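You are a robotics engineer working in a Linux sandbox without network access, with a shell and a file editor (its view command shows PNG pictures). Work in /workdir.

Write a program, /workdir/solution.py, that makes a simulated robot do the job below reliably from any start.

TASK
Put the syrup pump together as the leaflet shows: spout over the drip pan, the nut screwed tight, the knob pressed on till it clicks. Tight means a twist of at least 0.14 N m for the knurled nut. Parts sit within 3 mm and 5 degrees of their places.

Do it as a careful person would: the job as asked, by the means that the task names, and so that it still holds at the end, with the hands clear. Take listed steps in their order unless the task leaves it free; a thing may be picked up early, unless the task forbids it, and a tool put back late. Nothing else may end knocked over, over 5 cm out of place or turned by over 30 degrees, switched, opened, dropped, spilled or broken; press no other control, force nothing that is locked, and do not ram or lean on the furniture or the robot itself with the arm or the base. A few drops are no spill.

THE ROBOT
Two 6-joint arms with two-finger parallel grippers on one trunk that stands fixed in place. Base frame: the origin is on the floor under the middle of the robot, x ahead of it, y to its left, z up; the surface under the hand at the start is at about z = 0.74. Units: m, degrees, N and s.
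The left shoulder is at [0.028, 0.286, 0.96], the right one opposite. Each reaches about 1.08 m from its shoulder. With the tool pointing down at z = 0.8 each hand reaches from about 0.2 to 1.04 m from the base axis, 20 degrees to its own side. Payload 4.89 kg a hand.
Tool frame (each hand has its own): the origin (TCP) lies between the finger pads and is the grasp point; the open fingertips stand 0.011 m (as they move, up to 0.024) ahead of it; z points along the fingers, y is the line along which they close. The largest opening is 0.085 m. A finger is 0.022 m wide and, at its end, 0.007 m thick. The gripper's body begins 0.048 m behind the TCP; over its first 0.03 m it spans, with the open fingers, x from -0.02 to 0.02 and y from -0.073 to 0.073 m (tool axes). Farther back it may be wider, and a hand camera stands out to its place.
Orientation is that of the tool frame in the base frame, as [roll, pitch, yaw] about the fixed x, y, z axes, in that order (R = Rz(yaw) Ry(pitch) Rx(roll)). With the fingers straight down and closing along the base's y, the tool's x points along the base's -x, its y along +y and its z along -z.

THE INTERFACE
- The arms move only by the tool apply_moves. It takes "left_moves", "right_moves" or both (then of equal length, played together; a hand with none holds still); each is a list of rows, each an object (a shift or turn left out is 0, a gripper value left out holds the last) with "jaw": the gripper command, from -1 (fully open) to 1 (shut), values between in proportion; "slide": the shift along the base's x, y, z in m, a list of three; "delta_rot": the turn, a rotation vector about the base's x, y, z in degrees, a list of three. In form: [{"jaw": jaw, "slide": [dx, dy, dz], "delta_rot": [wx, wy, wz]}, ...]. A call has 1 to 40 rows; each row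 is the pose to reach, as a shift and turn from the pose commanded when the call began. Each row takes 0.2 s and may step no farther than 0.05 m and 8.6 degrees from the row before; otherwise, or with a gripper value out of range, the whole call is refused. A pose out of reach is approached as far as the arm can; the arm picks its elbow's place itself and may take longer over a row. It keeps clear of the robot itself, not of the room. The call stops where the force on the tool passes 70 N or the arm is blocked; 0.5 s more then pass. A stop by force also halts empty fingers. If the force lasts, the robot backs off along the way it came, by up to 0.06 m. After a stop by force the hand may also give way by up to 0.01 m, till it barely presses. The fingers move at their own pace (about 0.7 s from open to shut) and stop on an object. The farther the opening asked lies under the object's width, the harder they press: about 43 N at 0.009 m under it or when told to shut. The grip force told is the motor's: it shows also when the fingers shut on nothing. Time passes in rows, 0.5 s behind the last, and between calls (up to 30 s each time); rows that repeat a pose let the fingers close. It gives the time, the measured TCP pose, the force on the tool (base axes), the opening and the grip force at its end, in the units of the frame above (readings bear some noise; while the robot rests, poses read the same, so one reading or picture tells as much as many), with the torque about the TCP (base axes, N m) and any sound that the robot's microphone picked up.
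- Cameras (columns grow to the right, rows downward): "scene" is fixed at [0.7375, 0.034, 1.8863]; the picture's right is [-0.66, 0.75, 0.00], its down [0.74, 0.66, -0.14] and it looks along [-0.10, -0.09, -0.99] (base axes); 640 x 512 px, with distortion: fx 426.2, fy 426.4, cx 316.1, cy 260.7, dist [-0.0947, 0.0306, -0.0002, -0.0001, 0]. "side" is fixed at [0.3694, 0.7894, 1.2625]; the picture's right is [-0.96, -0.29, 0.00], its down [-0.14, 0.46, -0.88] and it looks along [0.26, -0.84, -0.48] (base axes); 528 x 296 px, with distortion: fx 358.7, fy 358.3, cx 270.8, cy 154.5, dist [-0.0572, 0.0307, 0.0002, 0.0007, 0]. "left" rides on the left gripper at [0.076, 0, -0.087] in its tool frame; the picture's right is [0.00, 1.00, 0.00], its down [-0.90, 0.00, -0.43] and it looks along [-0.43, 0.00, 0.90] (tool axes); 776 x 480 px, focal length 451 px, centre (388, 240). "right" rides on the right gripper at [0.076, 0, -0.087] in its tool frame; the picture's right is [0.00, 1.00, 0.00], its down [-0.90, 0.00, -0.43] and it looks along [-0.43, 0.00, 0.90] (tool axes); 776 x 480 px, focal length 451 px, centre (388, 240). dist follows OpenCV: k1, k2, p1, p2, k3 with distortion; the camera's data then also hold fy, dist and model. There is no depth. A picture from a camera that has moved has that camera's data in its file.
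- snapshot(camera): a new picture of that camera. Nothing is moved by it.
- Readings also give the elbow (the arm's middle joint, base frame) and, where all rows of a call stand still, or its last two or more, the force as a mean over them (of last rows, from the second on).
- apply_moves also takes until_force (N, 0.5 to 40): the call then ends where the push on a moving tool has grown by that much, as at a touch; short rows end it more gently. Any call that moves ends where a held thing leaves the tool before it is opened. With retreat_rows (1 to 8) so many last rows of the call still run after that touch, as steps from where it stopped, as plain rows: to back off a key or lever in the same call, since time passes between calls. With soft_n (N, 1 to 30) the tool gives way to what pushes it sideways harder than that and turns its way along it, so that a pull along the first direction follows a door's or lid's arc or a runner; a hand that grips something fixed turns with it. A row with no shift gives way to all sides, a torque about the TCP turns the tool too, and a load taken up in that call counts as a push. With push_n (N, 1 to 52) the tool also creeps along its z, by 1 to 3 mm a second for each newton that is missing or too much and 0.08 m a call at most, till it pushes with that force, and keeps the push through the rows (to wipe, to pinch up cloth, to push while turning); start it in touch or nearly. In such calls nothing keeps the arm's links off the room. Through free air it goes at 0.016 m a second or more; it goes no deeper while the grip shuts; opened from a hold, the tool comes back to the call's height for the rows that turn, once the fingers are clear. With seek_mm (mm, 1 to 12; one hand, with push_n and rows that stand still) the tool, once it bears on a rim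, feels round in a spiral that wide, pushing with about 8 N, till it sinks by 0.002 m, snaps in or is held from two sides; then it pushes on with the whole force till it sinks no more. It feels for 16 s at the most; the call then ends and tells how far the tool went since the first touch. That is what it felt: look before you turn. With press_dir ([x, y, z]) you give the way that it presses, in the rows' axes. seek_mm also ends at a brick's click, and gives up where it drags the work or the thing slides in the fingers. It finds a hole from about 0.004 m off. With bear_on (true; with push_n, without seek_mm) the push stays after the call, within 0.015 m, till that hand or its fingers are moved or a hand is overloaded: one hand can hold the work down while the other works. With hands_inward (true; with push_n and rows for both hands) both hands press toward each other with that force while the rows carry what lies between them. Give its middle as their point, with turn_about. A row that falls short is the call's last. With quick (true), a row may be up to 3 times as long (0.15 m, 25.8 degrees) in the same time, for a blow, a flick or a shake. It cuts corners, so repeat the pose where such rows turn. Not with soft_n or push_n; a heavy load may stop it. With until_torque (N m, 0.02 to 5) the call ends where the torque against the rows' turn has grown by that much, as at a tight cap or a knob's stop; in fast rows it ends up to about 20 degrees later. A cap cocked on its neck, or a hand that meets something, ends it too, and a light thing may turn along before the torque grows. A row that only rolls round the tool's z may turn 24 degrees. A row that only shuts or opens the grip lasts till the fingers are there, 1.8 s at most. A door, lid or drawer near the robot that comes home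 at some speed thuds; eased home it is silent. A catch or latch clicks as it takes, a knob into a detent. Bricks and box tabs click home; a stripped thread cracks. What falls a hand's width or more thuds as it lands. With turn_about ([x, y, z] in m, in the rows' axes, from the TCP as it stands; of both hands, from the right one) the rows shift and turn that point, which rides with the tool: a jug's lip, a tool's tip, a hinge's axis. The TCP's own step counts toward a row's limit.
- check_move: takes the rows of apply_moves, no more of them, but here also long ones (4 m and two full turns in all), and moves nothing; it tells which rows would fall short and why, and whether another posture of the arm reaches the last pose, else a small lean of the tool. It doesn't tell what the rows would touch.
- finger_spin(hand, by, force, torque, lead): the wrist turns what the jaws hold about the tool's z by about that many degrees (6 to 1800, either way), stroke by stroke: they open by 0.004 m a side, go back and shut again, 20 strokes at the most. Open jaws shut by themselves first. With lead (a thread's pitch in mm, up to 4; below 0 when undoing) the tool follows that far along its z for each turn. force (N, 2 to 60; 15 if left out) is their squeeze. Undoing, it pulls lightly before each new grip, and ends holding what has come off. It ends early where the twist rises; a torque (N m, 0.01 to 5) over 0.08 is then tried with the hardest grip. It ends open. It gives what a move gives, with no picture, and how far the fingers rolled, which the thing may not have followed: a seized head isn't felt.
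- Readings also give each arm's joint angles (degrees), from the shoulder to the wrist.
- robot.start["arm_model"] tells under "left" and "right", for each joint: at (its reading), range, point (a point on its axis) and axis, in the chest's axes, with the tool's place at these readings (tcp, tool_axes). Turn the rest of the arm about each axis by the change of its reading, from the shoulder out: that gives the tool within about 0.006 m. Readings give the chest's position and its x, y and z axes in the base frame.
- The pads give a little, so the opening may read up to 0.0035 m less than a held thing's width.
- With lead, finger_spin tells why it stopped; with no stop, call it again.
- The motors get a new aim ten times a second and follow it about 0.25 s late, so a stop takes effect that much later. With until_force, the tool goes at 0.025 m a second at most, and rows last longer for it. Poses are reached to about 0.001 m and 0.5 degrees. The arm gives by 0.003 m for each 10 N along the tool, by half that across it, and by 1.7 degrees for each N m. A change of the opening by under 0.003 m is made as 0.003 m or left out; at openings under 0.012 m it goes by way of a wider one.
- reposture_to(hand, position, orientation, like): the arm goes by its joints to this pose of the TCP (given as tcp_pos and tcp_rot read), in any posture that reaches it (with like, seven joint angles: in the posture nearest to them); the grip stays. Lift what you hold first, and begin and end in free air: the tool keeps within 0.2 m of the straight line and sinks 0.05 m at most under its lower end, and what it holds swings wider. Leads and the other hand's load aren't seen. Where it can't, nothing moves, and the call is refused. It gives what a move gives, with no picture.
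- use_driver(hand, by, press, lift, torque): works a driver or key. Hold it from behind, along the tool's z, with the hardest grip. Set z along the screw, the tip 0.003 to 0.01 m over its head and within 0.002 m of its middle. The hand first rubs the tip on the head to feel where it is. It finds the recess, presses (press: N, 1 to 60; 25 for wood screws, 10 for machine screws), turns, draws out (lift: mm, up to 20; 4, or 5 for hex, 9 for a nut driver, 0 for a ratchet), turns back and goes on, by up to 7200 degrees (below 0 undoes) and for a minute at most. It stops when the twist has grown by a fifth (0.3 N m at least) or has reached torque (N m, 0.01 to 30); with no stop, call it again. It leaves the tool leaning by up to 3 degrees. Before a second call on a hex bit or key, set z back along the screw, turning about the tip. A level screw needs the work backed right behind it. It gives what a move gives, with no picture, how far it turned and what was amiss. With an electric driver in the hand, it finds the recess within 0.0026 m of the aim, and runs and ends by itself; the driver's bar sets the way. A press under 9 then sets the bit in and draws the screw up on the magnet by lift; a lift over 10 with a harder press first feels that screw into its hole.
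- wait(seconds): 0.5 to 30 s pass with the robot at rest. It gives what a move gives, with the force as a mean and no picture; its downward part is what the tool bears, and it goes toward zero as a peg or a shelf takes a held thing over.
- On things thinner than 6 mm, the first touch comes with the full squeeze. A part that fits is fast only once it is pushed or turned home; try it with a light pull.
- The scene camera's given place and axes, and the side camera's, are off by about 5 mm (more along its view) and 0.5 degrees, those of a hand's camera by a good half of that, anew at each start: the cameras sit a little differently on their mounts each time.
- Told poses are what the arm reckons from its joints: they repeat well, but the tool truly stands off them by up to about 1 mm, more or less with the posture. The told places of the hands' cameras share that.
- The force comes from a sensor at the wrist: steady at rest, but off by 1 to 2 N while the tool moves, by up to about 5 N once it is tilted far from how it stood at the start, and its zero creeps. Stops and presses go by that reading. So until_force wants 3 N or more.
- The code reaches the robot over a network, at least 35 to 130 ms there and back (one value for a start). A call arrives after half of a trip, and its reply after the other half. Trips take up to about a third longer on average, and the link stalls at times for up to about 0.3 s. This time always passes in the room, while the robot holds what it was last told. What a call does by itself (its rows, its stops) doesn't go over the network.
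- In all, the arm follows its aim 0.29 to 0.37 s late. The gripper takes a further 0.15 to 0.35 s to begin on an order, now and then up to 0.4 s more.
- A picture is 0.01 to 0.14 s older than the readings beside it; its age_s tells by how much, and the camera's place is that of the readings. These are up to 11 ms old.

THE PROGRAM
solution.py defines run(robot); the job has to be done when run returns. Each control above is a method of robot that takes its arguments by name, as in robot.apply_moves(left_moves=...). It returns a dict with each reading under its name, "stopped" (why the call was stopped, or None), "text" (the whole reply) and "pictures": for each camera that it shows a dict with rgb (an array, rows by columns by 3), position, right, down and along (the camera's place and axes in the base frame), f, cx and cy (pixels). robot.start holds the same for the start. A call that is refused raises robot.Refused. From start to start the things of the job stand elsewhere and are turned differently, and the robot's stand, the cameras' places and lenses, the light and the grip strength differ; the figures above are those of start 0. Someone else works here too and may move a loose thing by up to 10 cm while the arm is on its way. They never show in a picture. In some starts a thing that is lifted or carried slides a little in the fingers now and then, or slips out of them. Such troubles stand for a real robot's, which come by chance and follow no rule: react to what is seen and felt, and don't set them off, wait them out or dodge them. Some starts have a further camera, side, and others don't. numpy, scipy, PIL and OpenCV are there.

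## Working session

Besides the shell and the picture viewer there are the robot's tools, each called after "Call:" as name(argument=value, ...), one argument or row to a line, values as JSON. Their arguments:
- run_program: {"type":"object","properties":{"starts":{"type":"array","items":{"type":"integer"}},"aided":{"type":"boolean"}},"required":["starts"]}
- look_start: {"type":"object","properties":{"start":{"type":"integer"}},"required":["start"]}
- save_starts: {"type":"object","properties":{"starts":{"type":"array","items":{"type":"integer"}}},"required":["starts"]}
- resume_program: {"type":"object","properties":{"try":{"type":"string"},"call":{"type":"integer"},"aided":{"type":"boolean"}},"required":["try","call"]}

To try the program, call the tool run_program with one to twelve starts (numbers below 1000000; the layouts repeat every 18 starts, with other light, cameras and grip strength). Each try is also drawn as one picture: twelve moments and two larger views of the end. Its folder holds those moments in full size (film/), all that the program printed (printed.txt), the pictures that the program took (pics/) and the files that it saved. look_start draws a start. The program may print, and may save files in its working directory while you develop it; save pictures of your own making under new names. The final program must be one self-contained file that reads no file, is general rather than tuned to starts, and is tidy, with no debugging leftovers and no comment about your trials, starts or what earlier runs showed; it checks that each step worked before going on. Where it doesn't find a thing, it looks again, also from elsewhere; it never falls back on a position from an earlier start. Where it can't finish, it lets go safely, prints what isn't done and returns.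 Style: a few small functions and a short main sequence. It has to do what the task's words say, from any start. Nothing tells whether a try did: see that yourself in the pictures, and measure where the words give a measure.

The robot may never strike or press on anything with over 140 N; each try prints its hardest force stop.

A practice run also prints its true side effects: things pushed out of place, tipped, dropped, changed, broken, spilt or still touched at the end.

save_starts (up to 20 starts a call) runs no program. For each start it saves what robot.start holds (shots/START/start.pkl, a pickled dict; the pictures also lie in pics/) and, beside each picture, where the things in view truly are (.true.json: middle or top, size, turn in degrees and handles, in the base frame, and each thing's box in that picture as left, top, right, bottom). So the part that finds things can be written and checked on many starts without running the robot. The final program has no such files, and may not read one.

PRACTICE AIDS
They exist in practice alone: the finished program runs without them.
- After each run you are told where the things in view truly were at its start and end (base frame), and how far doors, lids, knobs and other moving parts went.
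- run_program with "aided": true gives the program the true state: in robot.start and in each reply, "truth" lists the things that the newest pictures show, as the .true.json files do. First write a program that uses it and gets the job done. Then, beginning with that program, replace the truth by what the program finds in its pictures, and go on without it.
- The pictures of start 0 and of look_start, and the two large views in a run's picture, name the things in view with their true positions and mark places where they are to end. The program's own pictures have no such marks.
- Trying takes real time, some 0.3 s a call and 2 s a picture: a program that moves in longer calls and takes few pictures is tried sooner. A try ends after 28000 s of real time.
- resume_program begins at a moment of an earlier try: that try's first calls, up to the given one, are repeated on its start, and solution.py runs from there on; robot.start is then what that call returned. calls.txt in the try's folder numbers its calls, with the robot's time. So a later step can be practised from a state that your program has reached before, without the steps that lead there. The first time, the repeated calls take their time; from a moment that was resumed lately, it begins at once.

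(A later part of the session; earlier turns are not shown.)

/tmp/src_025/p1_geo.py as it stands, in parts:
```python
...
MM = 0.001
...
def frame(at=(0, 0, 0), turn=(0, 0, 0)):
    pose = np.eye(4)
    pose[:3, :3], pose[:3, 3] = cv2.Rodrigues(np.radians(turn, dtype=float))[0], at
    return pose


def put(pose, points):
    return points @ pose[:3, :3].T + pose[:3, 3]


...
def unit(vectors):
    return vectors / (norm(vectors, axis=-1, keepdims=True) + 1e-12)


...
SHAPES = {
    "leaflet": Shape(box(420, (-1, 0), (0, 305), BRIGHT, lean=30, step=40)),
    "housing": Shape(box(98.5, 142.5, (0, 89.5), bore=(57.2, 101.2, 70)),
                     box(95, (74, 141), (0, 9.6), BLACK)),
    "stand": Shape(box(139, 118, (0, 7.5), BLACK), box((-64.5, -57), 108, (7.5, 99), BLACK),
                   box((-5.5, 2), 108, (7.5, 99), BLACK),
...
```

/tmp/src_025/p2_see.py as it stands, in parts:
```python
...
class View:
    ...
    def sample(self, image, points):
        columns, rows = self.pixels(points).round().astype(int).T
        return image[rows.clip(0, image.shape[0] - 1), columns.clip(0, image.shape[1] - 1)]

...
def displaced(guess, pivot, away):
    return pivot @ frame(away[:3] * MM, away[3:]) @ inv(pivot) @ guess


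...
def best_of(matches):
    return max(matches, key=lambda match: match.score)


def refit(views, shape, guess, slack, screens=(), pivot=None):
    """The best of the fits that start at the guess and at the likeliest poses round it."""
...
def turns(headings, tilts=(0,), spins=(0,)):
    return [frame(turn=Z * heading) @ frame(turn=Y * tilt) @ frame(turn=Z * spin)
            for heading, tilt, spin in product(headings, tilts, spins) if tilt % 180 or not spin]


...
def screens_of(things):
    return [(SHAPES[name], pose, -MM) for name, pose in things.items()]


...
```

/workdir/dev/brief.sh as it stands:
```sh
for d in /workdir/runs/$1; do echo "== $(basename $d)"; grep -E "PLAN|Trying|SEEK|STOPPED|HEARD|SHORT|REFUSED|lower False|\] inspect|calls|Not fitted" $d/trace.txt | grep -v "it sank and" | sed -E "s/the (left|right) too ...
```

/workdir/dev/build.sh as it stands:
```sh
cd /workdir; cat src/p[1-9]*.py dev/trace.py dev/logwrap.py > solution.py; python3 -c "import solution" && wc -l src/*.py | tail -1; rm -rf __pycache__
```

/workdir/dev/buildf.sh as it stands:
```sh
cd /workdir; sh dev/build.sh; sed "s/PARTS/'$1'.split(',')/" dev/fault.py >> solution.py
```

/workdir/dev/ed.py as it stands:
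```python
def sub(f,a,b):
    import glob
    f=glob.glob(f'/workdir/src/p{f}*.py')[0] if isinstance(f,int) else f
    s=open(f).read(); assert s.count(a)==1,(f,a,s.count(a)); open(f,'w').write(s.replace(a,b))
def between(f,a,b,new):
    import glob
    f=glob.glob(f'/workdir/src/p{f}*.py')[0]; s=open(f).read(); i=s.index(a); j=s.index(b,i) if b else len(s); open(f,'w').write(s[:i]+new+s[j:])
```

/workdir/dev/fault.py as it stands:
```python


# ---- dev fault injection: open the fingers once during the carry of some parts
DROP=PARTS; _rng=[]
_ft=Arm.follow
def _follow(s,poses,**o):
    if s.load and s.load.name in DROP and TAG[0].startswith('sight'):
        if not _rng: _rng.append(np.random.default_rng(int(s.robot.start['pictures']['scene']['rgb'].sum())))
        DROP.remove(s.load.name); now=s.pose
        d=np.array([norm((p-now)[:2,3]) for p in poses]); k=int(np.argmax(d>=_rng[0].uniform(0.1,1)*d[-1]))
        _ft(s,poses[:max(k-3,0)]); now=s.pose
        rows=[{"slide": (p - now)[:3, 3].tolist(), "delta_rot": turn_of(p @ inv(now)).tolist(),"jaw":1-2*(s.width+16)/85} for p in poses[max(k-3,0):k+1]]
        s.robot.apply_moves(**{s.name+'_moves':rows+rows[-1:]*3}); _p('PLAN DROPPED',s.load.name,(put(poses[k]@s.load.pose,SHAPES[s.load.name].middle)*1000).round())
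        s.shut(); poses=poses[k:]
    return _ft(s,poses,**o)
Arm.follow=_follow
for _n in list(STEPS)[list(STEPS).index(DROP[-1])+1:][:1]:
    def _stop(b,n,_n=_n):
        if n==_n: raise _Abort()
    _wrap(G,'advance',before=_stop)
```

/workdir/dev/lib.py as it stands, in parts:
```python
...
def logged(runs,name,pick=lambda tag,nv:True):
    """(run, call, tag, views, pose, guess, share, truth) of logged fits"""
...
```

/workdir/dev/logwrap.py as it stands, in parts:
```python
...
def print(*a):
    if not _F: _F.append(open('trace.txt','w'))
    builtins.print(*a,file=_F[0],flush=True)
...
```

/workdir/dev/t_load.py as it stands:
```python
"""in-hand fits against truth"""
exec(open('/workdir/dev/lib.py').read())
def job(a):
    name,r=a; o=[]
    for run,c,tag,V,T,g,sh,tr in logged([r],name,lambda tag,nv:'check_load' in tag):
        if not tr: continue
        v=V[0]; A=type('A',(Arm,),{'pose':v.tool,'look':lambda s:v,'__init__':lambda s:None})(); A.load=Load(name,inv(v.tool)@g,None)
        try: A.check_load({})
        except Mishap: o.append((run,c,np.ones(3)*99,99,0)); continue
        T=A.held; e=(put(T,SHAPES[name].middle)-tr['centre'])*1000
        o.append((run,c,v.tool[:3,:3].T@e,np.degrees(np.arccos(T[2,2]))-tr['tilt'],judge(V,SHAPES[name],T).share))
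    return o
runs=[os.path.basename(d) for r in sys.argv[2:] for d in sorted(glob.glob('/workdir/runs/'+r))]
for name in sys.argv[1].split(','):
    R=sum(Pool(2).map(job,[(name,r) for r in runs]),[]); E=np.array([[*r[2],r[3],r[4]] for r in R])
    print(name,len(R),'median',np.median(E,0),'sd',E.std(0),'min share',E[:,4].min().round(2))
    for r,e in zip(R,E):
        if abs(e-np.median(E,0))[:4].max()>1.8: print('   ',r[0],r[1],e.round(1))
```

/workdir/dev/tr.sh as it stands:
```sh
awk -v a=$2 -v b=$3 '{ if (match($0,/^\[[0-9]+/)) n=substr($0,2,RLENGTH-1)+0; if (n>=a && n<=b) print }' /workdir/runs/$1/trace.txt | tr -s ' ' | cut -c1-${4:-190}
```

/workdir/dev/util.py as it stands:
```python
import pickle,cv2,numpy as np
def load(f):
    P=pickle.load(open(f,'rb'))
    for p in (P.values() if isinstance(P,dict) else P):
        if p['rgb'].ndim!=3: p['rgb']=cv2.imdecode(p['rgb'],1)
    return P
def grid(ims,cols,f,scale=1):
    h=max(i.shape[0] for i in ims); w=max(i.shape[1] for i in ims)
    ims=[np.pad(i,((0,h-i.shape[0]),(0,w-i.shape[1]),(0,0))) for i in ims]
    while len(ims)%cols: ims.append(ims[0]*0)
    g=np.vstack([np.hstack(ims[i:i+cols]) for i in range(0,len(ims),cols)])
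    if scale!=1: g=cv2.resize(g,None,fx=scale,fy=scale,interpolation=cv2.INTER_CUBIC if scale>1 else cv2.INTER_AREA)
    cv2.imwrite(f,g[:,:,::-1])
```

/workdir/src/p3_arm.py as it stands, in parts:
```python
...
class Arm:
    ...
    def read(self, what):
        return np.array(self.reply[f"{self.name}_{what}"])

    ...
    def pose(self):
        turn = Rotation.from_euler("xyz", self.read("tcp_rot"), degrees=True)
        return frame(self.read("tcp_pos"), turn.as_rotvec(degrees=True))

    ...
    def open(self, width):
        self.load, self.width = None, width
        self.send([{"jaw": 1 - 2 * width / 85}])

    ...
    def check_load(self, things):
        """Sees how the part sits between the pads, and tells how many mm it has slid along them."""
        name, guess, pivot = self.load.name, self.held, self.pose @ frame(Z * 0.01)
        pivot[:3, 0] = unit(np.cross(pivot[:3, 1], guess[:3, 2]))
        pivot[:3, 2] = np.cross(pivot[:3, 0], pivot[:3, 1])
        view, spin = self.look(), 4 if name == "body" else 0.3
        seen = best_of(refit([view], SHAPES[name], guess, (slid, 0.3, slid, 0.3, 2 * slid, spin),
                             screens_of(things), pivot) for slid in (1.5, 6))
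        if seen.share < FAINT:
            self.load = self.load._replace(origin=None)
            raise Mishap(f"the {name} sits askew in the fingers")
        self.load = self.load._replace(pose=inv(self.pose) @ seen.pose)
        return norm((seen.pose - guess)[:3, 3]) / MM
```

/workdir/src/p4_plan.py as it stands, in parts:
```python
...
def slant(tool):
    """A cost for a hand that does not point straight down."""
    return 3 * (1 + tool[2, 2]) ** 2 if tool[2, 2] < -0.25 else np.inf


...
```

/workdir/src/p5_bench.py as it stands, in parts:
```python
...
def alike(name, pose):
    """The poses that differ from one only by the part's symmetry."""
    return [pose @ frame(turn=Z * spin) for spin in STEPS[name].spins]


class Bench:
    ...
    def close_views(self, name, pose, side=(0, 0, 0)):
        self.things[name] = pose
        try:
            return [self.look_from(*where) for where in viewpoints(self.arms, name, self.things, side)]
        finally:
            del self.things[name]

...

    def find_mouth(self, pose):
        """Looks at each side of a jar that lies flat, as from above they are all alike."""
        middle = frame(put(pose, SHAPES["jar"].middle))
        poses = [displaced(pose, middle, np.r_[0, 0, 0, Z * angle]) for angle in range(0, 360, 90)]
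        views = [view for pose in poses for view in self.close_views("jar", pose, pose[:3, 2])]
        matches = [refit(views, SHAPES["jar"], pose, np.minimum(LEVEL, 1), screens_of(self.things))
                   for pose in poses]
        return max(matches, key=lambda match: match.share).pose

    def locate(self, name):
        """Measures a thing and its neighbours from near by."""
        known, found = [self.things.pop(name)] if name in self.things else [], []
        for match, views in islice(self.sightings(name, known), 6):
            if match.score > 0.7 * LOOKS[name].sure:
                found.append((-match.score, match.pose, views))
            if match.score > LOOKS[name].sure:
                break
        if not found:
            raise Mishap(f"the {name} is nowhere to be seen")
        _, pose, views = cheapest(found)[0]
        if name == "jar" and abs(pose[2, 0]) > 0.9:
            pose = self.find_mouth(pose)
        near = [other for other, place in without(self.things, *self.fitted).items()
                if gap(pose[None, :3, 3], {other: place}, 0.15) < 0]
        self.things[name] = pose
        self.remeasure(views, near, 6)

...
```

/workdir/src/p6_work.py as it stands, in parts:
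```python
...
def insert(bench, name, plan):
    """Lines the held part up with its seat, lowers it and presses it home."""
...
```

```bash
cd /workdir; cat > /tmp/e.py <<'EOF'
import sys; sys.path.insert(0,'/workdir/dev')
from ed import *
between(5,'    def find_mouth','    def locate','''    def find_mouth(self, pose):
        """Looks at each side of a jar that lies flat: the open one is the least evenly lit."""
        def unevenness(side):
            mouth = put(side, np.mgrid[-20:21:4, -42:43:4, 100:101].T[0] * MM)
            return min([view.sample(view.tone[..., 1], mouth).std(1).mean()
                        for view in self.close_views("jar", side, side[:3, 2])], default=0.06)
        middle = frame(put(pose, SHAPES["jar"].middle))
        return max((middle @ turn @ inv(middle) @ pose for turn in turns(range(0, 360, 90))), key=unevenness)

''')
sub(3,'''        seen = best_of(refit([view], SHAPES[name], guess, (slid, 0.3, slid, 0.3, 2 * slid, spin),
                             screens_of(things), pivot) for slid in (1.5, 6))''','''        slides = (1.5, 6) if self.width > 5 else [1]  # too little shows of a jar held by its rim
        seen = best_of(refit([view], SHAPES[name], guess, (slid, 0.3, slid, 0.3, 2 * slid, spin),
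                             screens_of(things), pivot) for slid in slides)''')
EOF
python3 /tmp/e.py; python3 - <<'EOF'
exec(open('/workdir/dev/lib.py').read())
for run,c,tag,V,T,g,sh,tr in list(logged(['027*76'],'jar',lambda tag,nv:nv>2))[:1]:
    m=put(g,np.mgrid[-20:21:4, -42:43:4, 100:101].T[0] * MM); s=V[0].sample(V[0].tone[...,1],m); print(m.shape,s.shape,s.std(1).mean())
EOF
sed -i 's/A.load=Load(name,inv(v.tool)@g,None)/A.load=Load(name,inv(v.tool)@g,None); A.width=3 if name=="jar" and abs((inv(g)@v.tool)[1,3])>.045 else 20/' dev/t_load.py; export OMP_NUM_THREADS=1 OPENBLAS_NUM_THREADS=1; python3 dev/t_load.py jar,body,plunger,nut,knob '025*' '026*' '027*7[2-68]' '027*8?' | cut -c1-150
```

```text
(22, 11, 3) (11, 22) 0.20680232
jar 95 median [-0.187 -0.083  0.208  0.142  0.75 ] sd [10.152 10.127 10.12  27.77   0.098] min share 0.0
    025_start60 45 [-0.2 -0.2 -1.8  0.1  0.7]
    026_start87 69 [99. 99. 99. 99.  0.]
    027_start72 78 [  -0.8   -0.3   -0.3 -179.8    0.7]
    027_start72 85 [  -0.9    0.5   -0.2 -178.4    0.7]
    027_start78 223 [-1.5 -0.7  2.6  0.2  0.6]
    027_start78 235 [ 3.8 -0.8 -0.5  0.8  0.5]
    027_start78 240 [-2.2 -1.3  3.1  0.4  0.6]
    027_start80 302 [-2.1  0.1 -4.2  0.7  0.4]
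body 65 median [ 0.361  0.991 -0.083  0.013  0.599] sd [0.761 1.145 1.32  0.64  0.065] min share 0.43
    025_start56 115 [-0.9  0.7  1.7 -0.4  0.6]
    025_start57 134 [ 1.   2.  -2.1  0.8  0.5]
    025_start62 100 [ 0.4  2.3 -4.   1.8  0.5]
    025_start62 109 [-0.1  1.9 -4.1  1.6  0.6]
    025_start62 116 [-1.3  1.6 -2.7 -0.3  0.6]
    025_start62 137 [ 0.2  1.4 -3.6  0.3  0.6]
    025_start62 167 [-0.8  1.1 -2.2  0.2  0.6]
    025_start63 100 [ 0.9 -1.1  0.7 -0.   0.6]
    025_start63 110 [ 1.5 -1.1  0.2  0.4  0.7]
    025_start63 117 [ 1.6 -1.4 -0.2  0.4  0.5]
    025_start64 102 [ 0.2 -1.2 -1.  -0.1  0.6]
    025_start64 112 [-0.2 -0.9 -0.4  0.3  0.7]
    025_start68 103 [ 0.3 -1.1 -0.   0.4  0.7]
    025_start68 113 [ 1.7 -1.6  1.2  1.   0.6]
    025_start68 120 [-0.1 -1.   2.  -0.2  0.6]
    026_start73 198 [ 1.  -0.8  0.5 -0.5  0.6]
    026_start84 127 [-0.9 -1.5 -0.3  0.2  0.6]
    026_start84 152 [ 1.   1.3  1.7 -0.6  0.6]
    026_start87 44 [ 1.7 -1.4  0.   0.   0.7]
    026_start87 208 [ 0.1 -1.1  1.3  0.   0.5]
    026_start87 218 [ 0.2 -1.  -0.1  0.1  0.7]
    026_start87 225 [ 0.1 -1.4 -0.2  0.1  0.5]
    027_start78 110 [ 2.2  1.9 -0.9  0.3  0.6]
plunger 58 median [ 0.952 -0.096 -0.48   0.103  0.721] sd [0.767 0.483 1.566 1.383 0.094] min share 0.47
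    025_start59 165 [-0.9 -0.9  2.  -0.4  0.8]
    025_start62 330 [ 0.7 -0.1  1.4 -0.4  0.6]
    025_start62 340 [ 0.7 -0.3  1.9  1.   0.7]
    025_start62 347 [ 2.   0.2 -2.4  2.1  0.7]
    025_start62 357 [ 1.7 -0.2 -2.   2.6  0.7]
    025_start71 162 [ 1.2  0.3 -2.7 -0.6  0.8]
    025_start71 179 [ 0.9 -0.1 -2.4 -0.9  0.8]
    026_start73 325 [-0.7 -0.   2.8 -4.2  0.5]
    026_start73 334 [-0.   0.1  2.7 -3.5  0.5]
    026_start73 341 [-0.8  0.4  3.7 -3.   0.5]
    026_start73 346 [-0.4  0.3  4.7 -4.7  0.5]
    026_start79 252 [ 0.4  0.   1.2 -2.6  0.5]
    026_start79 274 [ 3.1  0.4  1.  -4.6  0.5]
    026_start87 313 [ 1.  -0.2  1.5 -0.3  0.6]
nut 52 median [-0.452 -0.067  0.432  0.255  0.733] sd [0.504 0.398 0.597 0.504 0.036] min share 0.62
knob 52 median [ 1.461 -0.072 -1.191  0.133  0.593] sd [0.892 0.421 1.049 1.336 0.048] min share 0.43
    025_start56 338 [0.4 0.3 0.9 2.8 0.5]
    025_start56 345 [ 0.5  0.2 -0.  -2.1  0.5]
    025_start60 400 [ 2.  -0.2 -3.   0.3  0.6]
    025_start70 352 [ 0.4 -0.1 -0.8  2.3  0.5]
    025_start71 343 [ 0.7 -0.  -0.9 -2.9  0.5]
    026_start73 569 [ 1.7  1.  -1.3 -1.7  0.6]
    026_start79 576 [ 5.6 -0.1 -5.2 -5.1  0.4]
    026_start79 623 [ 2.6 -0.5 -4.1  2.1  0.7]
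```

```bash
cd /workdir; cat > /tmp/v.py <<'EOF'
exec(open('/workdir/dev/lib.py').read())
o=[]
for run,c,tag,V,T,g,sh,tr in logged(['01[237]*','02[4-7]*'],'jar',lambda tag,nv:nv==2 and tag=='locate jar'):
    if abs(T[2,0])>.9: continue
    m=put(T,np.mgrid[-20:21:4, -42:43:4, 100:101].T[0] * MM)
    s=[round(v.sample(v.tone[...,1],m).std(1).mean()*1000) for v in V]; s2=[round(v.sample(v.tone[...,1],m).std()*1000) for v in V]
    if T[2,2]>.9: o.append((min(s),max(s),min(s2),tr and tr['tilt']))
    else: print(run,c,T[2,2].round(1),s,s2,[round(unit(v.pose[:3,3]-m.mean((0,1)))@T[:3,2],1) for v in V])
print(len(o),sorted(o)[:25]); print(sorted(x[2] for x in o)[:10])
EOF
python3 /tmp/v.py
```

```text
017_start37 26 -0.0 [265, 298] [341, 313] [np.float64(-0.4), np.float64(-0.6)]
017_start37 32 -0.8 [100, 22] [101, 38] [np.float64(0.0), np.float64(-0.1)]
017_start37 44 -0.0 [388, 219] [408, 337] [np.float64(0.3), np.float64(-0.0)]
017_start37 125 0.0 [298, 353] [329, 369] [np.float64(-0.5), np.float64(-0.6)]
017_start37 138 -0.7 [77, 102] [94, 103] [np.float64(0.2), np.float64(-0.0)]
017_start37 158 0.3 [199, 215] [485, 481] [np.float64(0.2), np.float64(0.6)]
017_start37 166 -0.0 [319, 214] [365, 260] [np.float64(0.4), np.float64(0.1)]
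017_start37 179 -0.0 [362, 235] [375, 256] [np.float64(0.4), np.float64(0.0)]
017_start37 187 -1.0 [97, 93] [156, 207] [np.float64(-0.9), np.float64(-0.9)]
017_start37 193 0.2 [37, 393] [81, 401] [np.float64(-0.1), np.float64(-0.4)]
017_start37 214 -0.7 [274, 165] [352, 384] [np.float64(-0.9), np.float64(-0.7)]
017_start37 223 -0.0 [336, 231] [386, 284] [np.float64(0.4), np.float64(0.2)]
017_start37 236 -0.0 [362, 243] [376, 256] [np.float64(0.4), np.float64(0.0)]
017_start37 244 -0.2 [257, 156] [358, 466] [np.float64(-0.5), np.float64(-0.1)]
017_start37 250 -1.0 [98, 84] [146, 205] [np.float64(-0.9), np.float64(-0.9)]
017_start37 274 -0.0 [340, 300] [376, 335] [np.float64(0.2), np.float64(-0.2)]
017_start37 305 -0.7 [282, 187] [360, 380] [np.float64(-0.9), np.float64(-0.7)]
017_start37 321 0.7 [441, 138] [505, 143] [np.float64(-0.2), np.float64(0.0)]
024_start43 109 -1.0 [52, 120] [97, 164] [np.float64(-0.9), np.float64(-0.9)]
024_start43 138 0.3 [109, 200] [112, 207] [np.float64(0.0), np.float64(-0.3)]
026_start73 37 -0.4 [99, 57] [140, 120] [np.float64(0.0), np.float64(-0.1)]
026_start73 43 -0.0 [334, 316] [336, 386] [np.float64(-0.6), np.float64(-0.5)]
026_start73 102 -1.0 [145, 52] [274, 52] [np.float64(-0.9), np.float64(-0.9)]
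026_start73 125 -0.0 [137, 70] [206, 89] [np.float64(0.4), np.float64(0.2)]
027_start72 58 -0.0 [152, 44] [163, 50] [np.float64(0.2), np.float64(-0.2)]
52 [(13, 57, 13, 0), (62, 84, 67, 43), (156, 199, 382, 0), (157, 200, 381, 0), (162, 237, 309, 0), (169, 285, 260, 0), (169, 292, 307, 0), (172, 287, 308, 0), (174, 213, 286, 0), (174, 251, 268, 0), (175, 208, 396, 0), (176, 296, 293, 0), (179, 203, 397, 0), (180, 296, 336, 0), (182, 213, 277, 0), (183, 299, 342, 0), (188, 227, 370, 0), (188, 239, 248, 0), (188, 256, 340, 0), (189, 254, 310, 0), (189, 260, 337, 0), (190, 254, 310, 0), (191, 244, 314, 0), (191, 286, 293, 0), (191, 307, 317, 0)]
[13, 67, 248, 259, 260, 268, 274, 277, 278, 282]
```

```bash
cd /workdir; cat > /tmp/e.py <<'EOF'
import sys; sys.path.insert(0,'/workdir/dev')
from ed import *
between(5,'    def find_mouth','    def locate','''    def find_mouth(self, pose):
        """Looks at the four narrow sides of the jar, whose outlines are all alike."""
        middle = pose @ frame(SHAPES["jar"].middle)
        sides = [displaced(pose, middle, np.r_[0, 0, 0, X * angle]) for angle in range(0, 360, 90)]
        sides.sort(key=lambda side: side[2, 2])
        return max(sides, key=lambda side: openness(self.close_views("jar", side, side[:3, 2]), side))

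''')
sub(5,'if name == "jar" and abs(pose[2, 0]) > 0.9:','if name == "jar" and (pose[2, 2] < 0.9 or openness(views, pose) < 0.1):')
open('/workdir/src/p2_see.py','a').write('''

def openness(views, jar):
    """How unevenly the jar's top is lit: little if it is closed, middling if no view faces it."""
    mouth = put(jar, np.mgrid[-20:21:4, -42:43:4, 100:101].T[0] * MM)
    facing = [view for view in views if unit(view.pose[:3, 3] - mouth.mean((0, 1))) @ jar[:3, 2] > 0.25]
    return min([view.sample(view.tone[..., 1], mouth).std(1).mean() for view in facing], default=0.075)
''')
EOF
python3 /tmp/e.py; sh dev/tr.sh 026_start79 240 354 150; sh dev/tr.sh 026_start73 315 375 150
```

```text
[241 598s] locate 10.5 sh 0.73 moved 0.1mm 0.1d plunger [ 556.6 -321.8 750.1] yaw 99.4 tilt 90.0 ERR [1.6 0.2 0.1] yaw -52.0 tilt 90
[241 598s] locate 8.7 sh 0.75 moved 0.5mm 0.0d knob [ 697.4 -424. 753.7] yaw -0.0 tilt 0.0 ERR [ 0.4 -0. -0.3] yaw 18.0 tilt 0
[241 598s] locate 6.0 sh 0.69 moved 1.5mm 0.3d stand [ 787.4 -244.7 789.4] yaw -93.7 tilt 0.2 ERR [ 2.4 -0.7 -0.6] yaw -94.0 tilt 0
[241 598s] PLAN plunger seat 6.9 right 12 [-5. 0. 98.] lean 15 75
[250 626s] pre 6.2 sh 0.63 moved 0.5mm 0.0d plunger [ 556.3 -321.3 750.1] yaw 96.4 tilt 90.0 ERR [ 0.3 0.7 -49.9] yaw -52.0 tilt 90
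[252 627s] load 3.5 sh 0.48 moved 1.2mm 0.8d plunger [ 556.8 -321.4 800. ] yaw -151.4 tilt 89.2 ERR [ 0.8 0.6 -0. ] yaw -52.0 tilt 90
[259 639s] sight -0.9 sh 0.00 moved 0.0mm 0.0d body [689.9 -70.2 841.4] yaw 89.4 tilt 0.1 ERR [ 0.9 -0.2 0.4] yaw -91.0 tilt 0
[262 644s] load 3.6 sh 0.57 moved 3.3mm 1.6d plunger [740.4 -70. 982.2] yaw 30.0 tilt 1.6 ERR [ 1.4 1. -0.8] yaw 134.0 tilt 1
[269 652s] load 3.6 sh 0.53 moved 8.4mm 7.3d plunger [739.4 -70.9 965.1] yaw 30.5 tilt 7.2 ERR [ 0.4 0.1 -2.9] yaw 134.0 tilt 2
[274 657s] load 3.5 sh 0.52 moved 0.5mm 0.1d plunger [740.2 -70.4 966.9] yaw 30.1 tilt 0.4 ERR [ 0.2 0.6 -3.1] yaw 134.0 tilt 5
[286 670s] press 17N steps 12 over floor 11.0 -> 3.2 side [-1.1 0. ] peak [2.5, -2.2, 15.4] end [ 0.9 0.9 5.1 0.16 -0.14 0. ]
[287 lower ] STOPPED: stopped in row 2 (right hand): it sank and bears again, or is held from two sides; the commanded pose is now t
[287 lower ] SEEK ['the right tool went since the first touch: [-0.003, -0.0006, -0.031]']
[289 685s] lower True [ 1. 0.2 14. ]
[298 694s] press 25N steps 9 over floor 16.8 -> 16.6 side [0.6 0.6] peak [2.1, -2.1, 25.7] end [ 0.8 0.6 2.2 0. 0.02 -0.01]
[308 713s] inspect 9.5 sh 0.74 moved 3.9mm 2.9d plunger [737.5 -70.3 914.3] yaw 90.2 tilt 2.9 ERR [ 0.5 0.7 -0.7] yaw 135.0 tilt 3
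[308 713s] inspect 8.6 sh 0.71 moved 1.3mm 0.0d body [690.6 -69.2 841.9] yaw 89.5 tilt 0.1 ERR [1.6 0.8 0.9] yaw -90.0 tilt 0
[308 713s] inspect ('plunger',) -> 15.8
[338 769s] press 35N steps 19 over floor 19.8 -> -1.1 side [-0.6 0. ] peak [0.2, -1.2, 27.5] end [ 1.8 -1.4 6.1 -0.08 -0.18 0.04]
[346 781s] inspect 6.3 sh 0.72 moved 1.1mm 0.7d plunger [739.6 -69.3 897.4] yaw 90.1 tilt 0.7 ERR [-0.4 0.7 -0.6] yaw 135.0 tilt 1
[346 781s] inspect 9.0 sh 0.67 moved 0.9mm 0.2d body [689.8 -69.2 841.4] yaw 89.6 tilt 0.1 ERR [0.8 0.8 0.4] yaw -90.0 tilt 0
[346 781s] inspect ('plunger',) -> -0.6
[354 803s] locate 7.9 sh 0.75 moved 0.3mm 1.2d nut [659.5 353.5 748.8] yaw -0.0 tilt 1.2 ERR [ 0.5 0.5 -0.2] yaw 72.0 tilt 0
[354 803s] PLAN nut seat 1.3 left 37 [ 0. 0. 14.] lean 0 0
[315 911s] locate 7.7 sh 0.63 moved 1.8mm 0.8d plunger [ 850.1 -101.3 757.2] yaw -18.8 tilt 88.1 ERR [-1.9 -0.3 -0.8] yaw -107.0 tilt 90
[315 911s] locate 3.1 sh 0.86 moved 8.1mm 0.1d leaflet [1004.5 149.5 873.3] yaw 88.6 tilt 0.2
[315 911s] locate 12.5 sh 0.70 moved 1.9mm 0.1d stand [ 793.5 -128. 788.4] yaw -100.9 tilt 0.4 ERR [-0.5 -1. -1.6] yaw -101.0 tilt 0
[315 911s] PLAN plunger seat 6.0 right 12 [-5. -1. 98.] lean 20 75
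[323 934s] pre 4.8 sh 0.55 moved 1.4mm 0.4d plunger [ 850.8 -100.6 757.2] yaw -19.1 tilt 88.1 ERR [ -0.2 0.4 -49.8] yaw -107.0 tilt 90
[325 935s] load 3.3 sh 0.45 moved 4.2mm 2.2d plunger [ 851.2 -100.3 804.2] yaw -17.7 tilt 85.9 ERR [ 0.2 0.7 -2.8] yaw -107.0 tilt 90
[331 945s] sight -0.9 sh 0.00 moved 0.0mm 0.0d body [693.5 81.8 839.7] yaw 89.5 tilt 0.0 ERR [ 3.5 1.8 -1.3] yaw -90.0 tilt 0
[334 950s] load 3.4 sh 0.53 moved 0.9mm 0.2d plunger [743.9 81.9 981.2] yaw 28.7 tilt 0.4 ERR [ 1.9 1.9 -0.8] yaw 24.0 tilt 4
[341 957s] load 3.1 sh 0.48 moved 1.9mm 0.8d plunger [744.4 81.8 965.8] yaw 28.7 tilt 1.0 ERR [ 2.4 2.8 -0.2] yaw 24.0 tilt 4
[346 962s] load 3.0 sh 0.49 moved 0.3mm 0.1d plunger [743. 81.4 964.9] yaw 29.3 tilt 0.3 ERR [ 3. 3.4 -1.1] yaw 25.0 tilt 5
[356 973s] press 17N steps 10 over floor 10.9 -> 7.4 side [0.1 0.7] peak [1.4, -0.8, 19.2] end [ 1.3 1.5 3.9 -0.01 -0.16 -0.06]
[357 lower ] STOPPED: stopped in row 2 (right hand): it sank and bears again, or is held from two sides; the commanded pose is now t
[357 lower ] SEEK ['the right tool went since the first touch: [0.0026, 0.0029, -0.0475]']
[359 993s] lower True [0.3 0.2 7.8]
[370 1003s] press 25N steps 11 over floor 10.6 -> 2.9 side [-0.2 -0.4] peak [1.3, -0.8, 28.3] end [ 2.3 1.4 4.2 0.17 -0.23 0.03]
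```

```bash
cd /workdir; python3 - <<'EOF'
import sys; sys.path.insert(0,'/workdir/dev')
from ed import *
sub(4,'3 * (1 + tool[2, 2]) ** 2','10 * (1 + tool[2, 2]) ** 3')
EOF
sh dev/buildf.sh jar,body,plunger,nut,knob
```

```text
 1319 total
```

Call:
run_program(
  starts=[72,74,75,76,78,80,81,82,85,86,88,89],
  aided=true,
)

```text
start 72: the program ran to its end; ended at 2808 s after 918 calls; force stops 0; side effects: sy knob on the floor; sy pump was dropped, not set down; sy nut was dropped, not set down; picture: runs/028_start72/film.png
truly, at the start (base frame, m): syrup jar middle [0.633, 0.136, 0.79], turned -14.0 degrees; pump body middle [0.712, -0.427, 0.766], turned -15.0 degrees; plunger middle [0.647, -0.256, 0.805], turned -69.0 degrees; knurled nut middle [0.515, 0.292, 0.749], turned 163.0 degrees; pump knob middle [0.411, -0.365, 0.754], turned -57.0 degrees; pump stand middle [0.63, -0.211, 0.79], turned -69.0 degrees
truly, at the end (base frame, m): syrup jar middle [0.62, -0.02, 0.81], turned -91.0 degrees; pump body middle [0.59, -0.019, 0.841], turned -92.0 degrees; plunger middle [0.64, -0.021, 0.899], turned -74.0 degrees; knurled nut middle [0.641, -0.021, 0.902], turned -159.0 degrees; pump knob middle [-0.486, -0.555, 0.02], turned 23.0 degrees; pump stand middle [0.638, -0.229, 0.79], turned -69.0 degrees; leaflet middle [0.955, 0.123, 0.873], turned -96.0 degrees
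ABORT

start 74: the program ran to its end; ended at 1183 s after 552 calls; force stops 0; side effects: sy pump was dropped, not set down; sy nut was dropped, not set down; picture: runs/028_start74/film.png
truly, at the start (base frame, m): syrup jar middle [0.691, 0.045, 0.79], turned 74.0 degrees; pump body middle [0.881, 0.023, 0.766], turned -177.0 degrees; plunger middle [0.713, -0.334, 0.805], turned -76.0 degrees; knurled nut middle [0.57, 0.175, 0.749], turned 37.0 degrees; pump knob middle [0.642, -0.586, 0.754], turned -123.0 degrees; pump stand middle [0.702, -0.288, 0.79], turned -76.0 degrees
truly, at the end (base frame, m): syrup jar middle [0.77, -0.12, 0.81], turned 89.0 degrees; pump body middle [0.738, -0.119, 0.841], turned -92.0 degrees; plunger middle [0.79, -0.121, 0.897], turned -16.0 degrees; knurled nut middle [0.79, -0.121, 0.902], turned -95.0 degrees; pump knob middle [0.79, -0.121, 0.957], turned -45.0 degrees
The pump is put together.

start 75: the program ran to its end; ended at 1269 s after 684 calls; force stops 0; side effects: sy nut on the floor; sy pump was dropped, not set down; sy nut was dropped, not set down; sy plunger was dropped, not set down; picture: runs/028_start75/film.png
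truly, at the start (base frame, m): syrup jar middle [0.82, 0.186, 0.79], turned 71.0 degrees; pump body middle [0.821, 0.077, 0.766], turned 93.0 degrees; plunger middle [0.761, -0.277, 0.805], turned -71.0 degrees; knurled nut middle [0.826, 0.274, 0.749], turned 115.0 degrees; pump knob middle [0.957, -0.293, 0.754], turned -10.0 degrees; pump stand middle [0.745, -0.232, 0.79], turned -71.0 degrees
truly, at the end (base frame, m): syrup jar middle [0.819, -0.07, 0.81], turned 90.0 degrees; pump body middle [0.788, -0.069, 0.841], turned -90.0 degrees; plunger middle [0.839, -0.07, 0.898], turned 104.0 degrees; knurled nut middle [0.358, 1.628, 0.009], turned -24.0 degrees; pump knob middle [0.957, -0.293, 0.754], turned -10.0 degrees
Not fitted: nut, knob.

start 76: the program ran to its end; ended at 1801 s after 856 calls; force stops 0; side effects: sy pump was dropped, not set down; sy nut was dropped, not set down; sy plunger was dropped, not set down; sy jar was dropped, not set down; picture: runs/028_start76/film.png
truly, at the start (base frame, m): syrup jar middle [0.743, 0.335, 0.79], turned 133.0 degrees; pump body middle [0.816, 0.225, 0.766], turned 142.0 degrees; plunger middle [0.806, -0.199, 0.805], turned -105.0 degrees; knurled nut middle [0.928, 0.489, 0.749], turned 55.0 degrees; pump knob middle [0.811, -0.318, 0.754], turned -4.0 degrees; pump stand middle [0.818, -0.153, 0.79], turned -105.0 degrees
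truly, at the end (base frame, m): syrup jar middle [0.82, 0.03, 0.81], turned -91.0 degrees; pump body middle [0.789, 0.031, 0.841], turned -92.0 degrees; plunger middle [0.84, 0.029, 0.897], turned -76.0 degrees; knurled nut middle [0.84, 0.029, 0.902], turned -22.0 degrees; pump knob middle [0.84, 0.029, 0.957], turned -171.0 degrees
The pump is put together.

start 78: the program ran to its end; ended at 1838 s after 926 calls; force stops 0; side effects: sy nut on the floor; sy pump was dropped, not set down; sy nut was dropped, not set down; picture: runs/028_start78/film.png
truly, at the start (base frame, m): syrup jar middle [0.884, 0.245, 0.79], turned -111.0 degrees; pump body middle [0.793, 0.158, 0.766], turned 78.0 degrees; plunger middle [0.778, -0.314, 0.805], turned -62.0 degrees; knurled nut middle [0.638, 0.164, 0.749], turned 173.0 degrees; pump knob middle [0.685, -0.529, 0.754], turned 59.0 degrees; pump stand middle [0.755, -0.272, 0.79], turned -62.0 degrees
truly, at the end (base frame, m): syrup jar middle [0.82, -0.07, 0.81], turned -91.0 degrees; pump body middle [0.79, -0.069, 0.841], turned -91.0 degrees; plunger middle [0.841, -0.071, 0.898], turned 35.0 degrees; knurled nut middle [0.502, 1.652, 0.018], turned -31.0 degrees; pump knob middle [0.685, -0.529, 0.754], turned 59.0 degrees
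Not fitted: nut, knob.

start 80: the program ran to its end; ended at 1514 s after 648 calls; force stops 0; side effects: sy nut was dropped, not set down; sy pump was dropped, not set down; picture: runs/028_start80/film.png
truly, at the start (base frame, m): syrup jar middle [0.768, 0.194, 0.79], turned -173.0 degrees; pump body middle [0.631, -0.267, 0.766], turned -58.0 degrees; plunger middle [0.783, -0.297, 0.805], turned -93.0 degrees; knurled nut middle [0.656, 0.186, 0.749], turned 168.0 degrees; pump knob middle [0.614, -0.357, 0.754], turned 143.0 degrees; pump stand middle [0.786, -0.249, 0.79], turned -93.0 degrees
truly, at the end (base frame, m): syrup jar middle [0.72, -0.07, 0.81], turned 89.0 degrees; pump body middle [0.688, -0.069, 0.841], turned -92.0 degrees; plunger middle [0.739, -0.071, 0.897], turned 131.0 degrees; knurled nut middle [0.739, -0.071, 0.902], turned 102.0 degrees; pump knob middle [0.739, -0.071, 0.957], turned 147.0 degrees
The pump is put together.

start 81: the program ran to its end; ended at 1591 s after 721 calls; force stops 0; side effects: sy pump was dropped, not set down; sy jar was dropped, not set down; sy nut was dropped, not set down; sy plunger was dropped, not set down; picture: runs/028_start81/film.png
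truly, at the start (base frame, m): syrup jar middle [0.714, 0.235, 0.79], turned -136.0 degrees; pump body middle [0.89, -0.05, 0.766], turned 142.0 degrees; plunger middle [0.755, -0.188, 0.805], turned -90.0 degrees; knurled nut middle [0.622, 0.14, 0.749], turned 88.0 degrees; pump knob middle [0.675, -0.261, 0.754], turned -166.0 degrees; pump stand middle [0.755, -0.14, 0.79], turned -90.0 degrees
truly, at the end (base frame, m): syrup jar middle [0.72, 0.03, 0.81], turned 89.0 degrees; pump body middle [0.69, 0.031, 0.841], turned -92.0 degrees; plunger middle [0.741, 0.029, 0.897], turned 6.0 degrees; knurled nut middle [0.741, 0.029, 0.902], turned -77.0 degrees; pump knob middle [0.741, 0.029, 0.957], turned -123.0 degrees
The pump is put together.

start 82: the program ran to its end; ended at 1334 s after 592 calls; force stops 0; side effects: sy nut was dropped, not set down; sy pump was dropped, not set down; sy plunger was dropped, not set down; picture: runs/028_start82/film.png
truly, at the start (base frame, m): syrup jar middle [0.397, -0.048, 0.79], turned 80.0 degrees; pump body middle [0.437, -0.165, 0.765], turned -99.0 degrees; plunger middle [0.694, -0.344, 0.805], turned -92.0 degrees; knurled nut middle [0.543, 0.058, 0.749], turned 146.0 degrees; pump knob middle [0.594, -0.424, 0.754], turned 40.0 degrees; pump stand middle [0.696, -0.296, 0.79], turned -92.0 degrees; leaflet middle [0.902, -0.013, 0.873], turned -89.0 degrees
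truly, at the end (base frame, m): syrup jar middle [0.621, -0.12, 0.81], turned -90.0 degrees; pump body middle [0.59, -0.12, 0.841], turned -91.0 degrees; plunger middle [0.641, -0.121, 0.897], turned -147.0 degrees; knurled nut middle [0.641, -0.121, 0.902], turned -87.0 degrees; pump knob middle [0.641, -0.121, 0.957], turned 19.0 degrees
The pump is put together.

start 85: the program ran to its end; ended at 1754 s after 754 calls; force stops 0; side effects: sy nut on the floor; picture: runs/028_start85/film.png
truly, at the start (base frame, m): syrup jar middle [0.479, 0.334, 0.79], turned 127.0 degrees; pump body middle [0.597, -0.146, 0.766], turned -156.0 degrees; plunger middle [0.773, -0.167, 0.805], turned -89.0 degrees; knurled nut middle [0.76, 0.326, 0.749], turned 168.0 degrees; pump knob middle [0.47, -0.256, 0.754], turned 128.0 degrees; pump stand middle [0.772, -0.119, 0.79], turned -89.0 degrees
truly, at the end (base frame, m): syrup jar middle [0.671, 0.031, 0.81], turned 90.0 degrees; pump body middle [0.64, 0.031, 0.841], turned -90.0 degrees; plunger middle [0.691, 0.031, 0.898], turned 18.0 degrees; knurled nut middle [0.236, 0.078, 0.018], turned 108.0 degrees; pump knob middle [0.466, -0.269, 0.754], turned 125.0 degrees
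Not fitted: nut, knob.

start 86: the program ran to its end; ended at 1248 s after 598 calls; force stops 0; side effects: sy jar was dropped, not set down; sy pump was dropped, not set down; sy plunger was dropped, not set down; picture: runs/028_start86/film.png
truly, at the start (base frame, m): syrup jar middle [0.803, 0.537, 0.79], turned 53.0 degrees; pump body middle [0.642, 0.119, 0.765], turned -76.0 degrees; plunger middle [0.946, -0.059, 0.805], turned -121.0 degrees; knurled nut middle [0.761, 0.37, 0.749], turned -165.0 degrees; pump knob middle [0.868, -0.245, 0.754], turned -161.0 degrees
truly, at the end (base frame, m): syrup jar middle [0.82, 0.08, 0.81], turned -91.0 degrees; pump body middle [0.79, 0.08, 0.841], turned -91.0 degrees; plunger middle [0.841, 0.079, 0.897], turned -39.0 degrees; knurled nut middle [0.841, 0.079, 0.902], turned 118.0 degrees; pump knob middle [0.841, 0.079, 0.957], turned 24.0 degrees
The pump is put together.

start 88: the program ran to its end; ended at 1167 s after 582 calls; force stops 0; side effects: sy pump was dropped, not set down; sy jar was dropped, not set down; sy plunger was dropped, not set down; picture: runs/028_start88/film.png
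truly, at the start (base frame, m): syrup jar middle [0.748, 0.195, 0.79], turned 84.0 degrees; pump body middle [0.751, -0.307, 0.766], turned -112.0 degrees; plunger middle [0.884, -0.167, 0.805], turned -64.0 degrees; knurled nut middle [0.714, 0.352, 0.749], turned -52.0 degrees; pump knob middle [0.555, -0.112, 0.754], turned -177.0 degrees
truly, at the end (base frame, m): syrup jar middle [0.72, -0.02, 0.81], turned -91.0 degrees; pump body middle [0.689, -0.019, 0.841], turned -92.0 degrees; plunger middle [0.741, -0.02, 0.897], turned 155.0 degrees; knurled nut middle [0.74, -0.021, 0.902], turned -129.0 degrees; pump knob middle [0.741, -0.02, 0.957], turned 67.0 degrees
The pump is put together.

start 89: the program ran to its end; ended at 2762 s after 968 calls; force stops 1, the hardest at 70 N; side effects: sy knob on the floor; sy pump was dropped, not set down; sy jar was dropped, not set down; picture: runs/028_start89/film.png
truly, at the start (base frame, m): syrup jar middle [0.684, 0.315, 0.79], turned 89.0 degrees; pump body middle [0.834, -0.136, 0.807], turned -163.0 degrees; plunger middle [0.755, -0.288, 0.805], turned -90.0 degrees; knurled nut middle [0.71, 0.133, 0.749], turned 30.0 degrees; pump knob middle [0.65, -0.384, 0.754], turned -106.0 degrees; pump stand middle [0.755, -0.24, 0.79], turned -90.0 degrees
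truly, at the end (base frame, m): syrup jar middle [0.72, -0.07, 0.81], turned 89.0 degrees; pump body middle [0.688, -0.069, 0.841], turned -92.0 degrees; plunger middle [0.739, -0.071, 0.898], turned 131.0 degrees; knurled nut middle [0.739, -0.071, 0.902], turned 168.0 degrees; pump knob middle [-1.9, -0.051, 0.02], turned 163.0 degrees
Not fitted: knob.
```

```bash
cd /workdir; sh dev/brief.sh '028_*' 90 | grep -vE "inspect \(.*-> -?[0-2]\.|HEARD|-> inf|nut',\) -> (9|10|8)|PLAN .* seat [0-2]\.|SEEK|DROPPED (jar|body|plunger)" | sed -E 's/ [0-9]+s\]/]/; s/PLAN //; s/Trying again: the//' | tr -s ' ' | uniq -c | sed -E 's/^ +1 //' | tr '\n' ';' | sed 's/== /\n/g'
```

```text
028_start72;      4  jar is nowhere to be seen;[491] body seat 10.0 right 27 [ -5. -15. 39.] lean 52 45;[584] plunger ASIDE 12.9 right 19 [-5. 0. 12.] lean 0 0;[609] plunger seat 6.7 right 12 [ -7. 0. 104.] lean 46 45;[679] DROPPED nut [617. 20. 997.];[744] inspect ('nut',) -> 7.0;[800] DROPPED knob [ 639. -211. 946.];[845] SHOVE knob;Trying again: no hand gets at the knob; knob is nowhere to be seen;calls 919 pictures 223 clock 2807.6 cpu 1805;
028_start74;[124] body seat 4.5 left 27 [ 0. -20. 32.] lean 51 45;[155] body seat 4.7 left 27 [ 0. -20. 32.] lean 61 45;[248] plunger seat 9.9 right 12 [ 0. 0. 84.] lean 9 75;[330] DROPPED nut [810. -15. 984.];[455] DROPPED knob [ 818. -460. 883.];[471] knob ASIDE 7.7 right 39 [-4. 6. 10.] lean 45 55;calls 553 pictures 103 clock 1182.6 cpu 309;
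028_start75;[36 sight ] STOPPED: 3 (left hand): the held thing left the tool; the commanded pose is n;[143] body ASIDE 3.8 right 27 [ 0. -20. -30.] lean 18 19;[264] plunger ASIDE 10.9 right 12 [-10. 0. 94.] lean 15 15;[276 ] STOPPED: 12 (right hand): the held thing left the tool; the commanded pose is now ; plunger left the fingers;[286] plunger seat 9.7 left 12 [-10. 0. 100.] lean 15 75;[294 ] STOPPED: 8 (left hand): the held thing left the tool; the commanded pose is now th; plunger left the fingers;[304] plunger seat 9.1 left 12 [-9. 0. 89.] lean 29 60;[315 sight ] STOPPED: 14 (left hand): the held thing left the tool; the commanded pose is;[331] plunger seat 7.6 left 12 [ -9. 0. 102.] lean 30 60;[402] nut seat 3.0 left 37 [-1. 1. 18.] lean 15 15;[414] DROPPED nut [ 814. -115. 1005.];      9  nut is nowhere to be seen;Not fitted: nut, knob.;calls 685 pictures 179 clock 1268.8 cpu 324;
028_start76; jar has been moved;[252] plunger seat 8.1 right 12 [ -9. 0. 102.] lean 31 60;[302] lower False [ 3.4 2.9 60.4];[332] lower False [ 2.1 -1.6 61.1];[414] inspect ('plunger',) -> 9.6;[451] plunger seat 5.6 left 12 [ -7. 0. 104.] lean 43 45;[462 sight ] STOPPED: 12 (left hand): the held thing left the tool; the commanded pose is;[480] plunger seat 5.7 left 12 [ -7. 0. 104.] lean 44 45;[520] lower False [-0.2 -2.5 59.3];[586] DROPPED nut [899. 178. 958.];[604] nut ASIDE 6.5 left 37 [ 3. -2. 1.] lean 45 45;[627] nut seat 3.2 left 37 [0. 0. 5.] lean 45 45;[735] DROPPED knob [883. -89. 974.];[752] SHOVE knob;[771] knob ASIDE 7.8 left 39 [ 6. 4. 10.] lean 45 55;calls 857 pictures 150 clock 1801.2 cpu 443;
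028_start78;[90] plunger ASIDE 5.7 right 12 [ -9. 0. 102.] lean 60 30;[145] SHOVE jar;[189] SHOVE jar;[236] SHOVE jar;[279] SHOVE jar;[319] SHOVE jar;[365] SHOVE jar;[407] jar seat 11.3 right 3 [ 5. 48. 103.] lean 45 45;[500] body seat 8.8 left 27 [ 0. -20. 25.] lean 16 75;[562] plunger seat 7.9 left 12 [ -9. 0. 102.] lean 30 60;[593] plunger seat 6.9 left 12 [ -7. 0. 104.] lean 45 45; fingers missed the nut;[686] DROPPED nut [ 821. -68. 1004.];      8  nut is nowhere to be seen;Not fitted: nut, knob.;calls 927 pictures 240 clock 1838.2 cpu 370;
028_start80;[83] jar seat 9.7 left 3 [-3. 48. 94.] lean 60 30;[148] body seat 3.3 right 27 [ 0. -20. 25.] lean 59 30;[168] inspect ('body',) -> 8.0;[186] body seat 5.4 right 27 [ 0. -20. 32.] lean 62 45;[274] SHOVE plunger;Trying again: no hand gets at the plunger;[282] SHOVE plunger;[307] plunger ASIDE 12.2 right 12 [-10. -3. 84.] lean 15 15;[332] plunger seat 7.1 right 12 [ -9. 0. 102.] lean 30 60;[341 ] STOPPED: 7 (right hand): the held thing left the tool; the commanded pose is now t; plunger left the fingers;[350] plunger seat 7.3 right 12 [ -9. 0. 102.] lean 30 60;[435] DROPPED nut [778. 46. 944.];[554] DROPPED knob [ 740. -274. 897.];[570] knob ASIDE 8.7 right 39 [ 6. 4. 10.] lean 45 55;[594] knob seat 6.2 right 39 [ 4. 6. 25.] lean 46 45;calls 649 pictures 133 clock 1513.5 cpu 552;
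028_start81;[118] body seat 4.0 right 27 [ 0. -20. 25.] lean 43 45;[148] body ASIDE 4.7 right 27 [ 0. -20. -30.] lean 26 26;[345] DROPPED nut [ 680. 86. 1009.];[363] nut ASIDE 7.3 left 37 [-1. 2. 0.] lean 30 60;[387] nut seat 3.3 left 37 [0. 0. 5.] lean 45 45;[424] lower False [-0.7 0.1 48.2];[451] lower False [-1.3 1.5 48.3];[478] lower False [-0.9 -0. 48.5];[505] lower False [-0.3 0.3 48.9]; nut does not go in;[521] nut seat 3.4 left 37 [0. 0. 5.] lean 45 45;[627] DROPPED knob [ 695. -118. 937.];[644] knob ASIDE 7.5 left 39 [ 4. 6. 10.] lean 45 55;[670] knob seat 6.0 left 39 [-6. 4. 25.] lean 46 45;calls 722 pictures 134 clock 1590.8 cpu 391;
028_start82;[156 sight ] STOPPED: 7 (right hand): the held thing left the tool; the commanded pose is;[163] inspect ('body',) -> 8.4;[276] plunger seat 15.0 right 12 [-9. -2. 87.] lean 22 75;[367] DROPPED nut [568. -90. 975.]; knob has been moved;[499] DROPPED knob [ 561. -375. 905.];[515] knob ASIDE 8.1 right 39 [-6. 4. 10.] lean 45 55;calls 593 pictures 118 clock 1333.6 cpu 472;
028_start85;[33 ] STOPPED: 11 (left hand): the held thing left the tool; the commanded pose is now th; jar left the fingers; jar has been moved;[184 sight ] STOPPED: 19 (right hand): the held thing left the tool; the commanded pose i;[191] inspect ('body',) -> 3.7;[209] body seat 3.8 left 27 [ 0. -20. 25.] lean 36 45;[213 ] SHORT left hand out of reach, approached as far as the arm can: row 13 (row 13: the;[345] plunger seat 11.4 right 12 [ 4. -2. 113.] lean 16 30; plunger has been moved;[411] plunger ASIDE 14.9 right 19 [-5. 8. 55.] lean 47 15; plunger sits askew in the fingers;[434] plunger seat 5.8 right 12 [ -7. 0. 104.] lean 44 45;[499 ] STOPPED: 10 (left hand): the held thing left the tool; the commanded pose is now t; nut left the fingers;[520] DROPPED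 nut [749. 306. 824.];[547 sight ] STOPPED: 15 (left hand): the held thing left the tool; the commanded pose is;      7  nut is nowhere to be seen;Not fitted: nut, knob.;calls 755 pictures 205 clock 1754.3 cpu 828;
028_start86;[82] jar seat 8.0 left 3 [ 0. 48. 90.] lean 60 30;[271] plunger seat 8.1 right 12 [ -9. 0. 102.] lean 30 60;[355] DROPPED nut [870. 224. 915.]; fingers missed the nut;[493] DROPPED knob [910. -95. 923.];[511] knob ASIDE 12.6 right 39 [4. 2. 9.] lean 30 70;[535] knob seat 6.5 left 39 [ 6. 4. 25.] lean 46 45;calls 599 pictures 115 clock 1248.3 cpu 343;
028_start88;[84] jar seat 8.1 left 3 [ 0. -48. 90.] lean 60 30;[235] inspect ('body',) -> 3.0;[275] plunger seat 6.2 right 12 [ -7. 0. 104.] lean 44 45;[284 ] STOPPED: 6 (right hand): the held thing left the tool; the commanded pose is now t; plunger left the fingers;[294] plunger seat 6.5 right 12 [ -7. 0. 104.] lean 44 45;[363 sight ] STOPPED: 3 (left hand): the held thing left the tool; the commanded pose is ;[387 ] STOPPED: 6 (left hand): the held thing left the tool; the commanded pose is now th; nut left the fingers;[503] DROPPED knob [598. -83. 940.];[522] knob seat 5.0 right 39 [-3. 0. 27.] lean 43 15;calls 583 pictures 115 clock 1166.7 cpu 310;
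028_start89;[33 ] STOPPED: 11 (left hand): the held thing left the tool; the commanded pose is now th; jar left the fingers;[154] inspect ('body',) -> 6.7;[171] body seat 6.1 right 27 [ 0. -20. 25.] lean 24 60;[260] plunger seat 8.9 right 12 [-9. 0. 89.] lean 37 60;[349 sight ] STOPPED: 3 (right hand): the held thing left the tool; the commanded pose is;[365] nut ASIDE 7.1 left 37 [1. 2. 0.] lean 30 60;[376 ] STOPPED: 7 (left hand): the held thing left the tool; the commanded pose is now th; nut left the fingers;[386] nut ASIDE 7.0 left 37 [1. 2. 0.] lean 30 60;[397 ] STOPPED: 14 (left hand): the held thing left the tool; the commanded pose is now t; nut left the fingers;[407] nut ASIDE 7.1 left 37 [1. 2. 0.] lean 30 60;[415 ] STOPPED: 4 (left hand): the force on the tool passed its limit at 70 N (the readin;[432] nut seat 3.1 left 37 [ 0. 0. 14.] lean 45 45;[535 sight ] STOPPED: 5 (right hand): the held thing left the tool; the commanded pose is;[550] knob seat 5.8 right 39 [ 4. 6. 25.] lean 45 45;[561 sight ] STOPPED: 16 (right hand): the held thing left the tool; the commanded pose i; knob is nowhere to be seen;[660] SHOVE knob;Trying again: no hand gets at the knob;[702] SHOVE knob;Trying again: no hand gets at the knob; knob is nowhere to be seen;[801] SHOVE knob;Trying again: no hand gets at the knob;[849] SHOVE knob;Trying again: no hand gets at the knob;[905] knob ASIDE 8.6 left 39 [-9. 0. 13.] lean 58 40; fingers missed the knob;[967] SHOVE knob;Trying again: no hand gets at the knob;Not fitted: knob.;calls 969 pictures 242 clock 2761.9 cpu 1648;
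```

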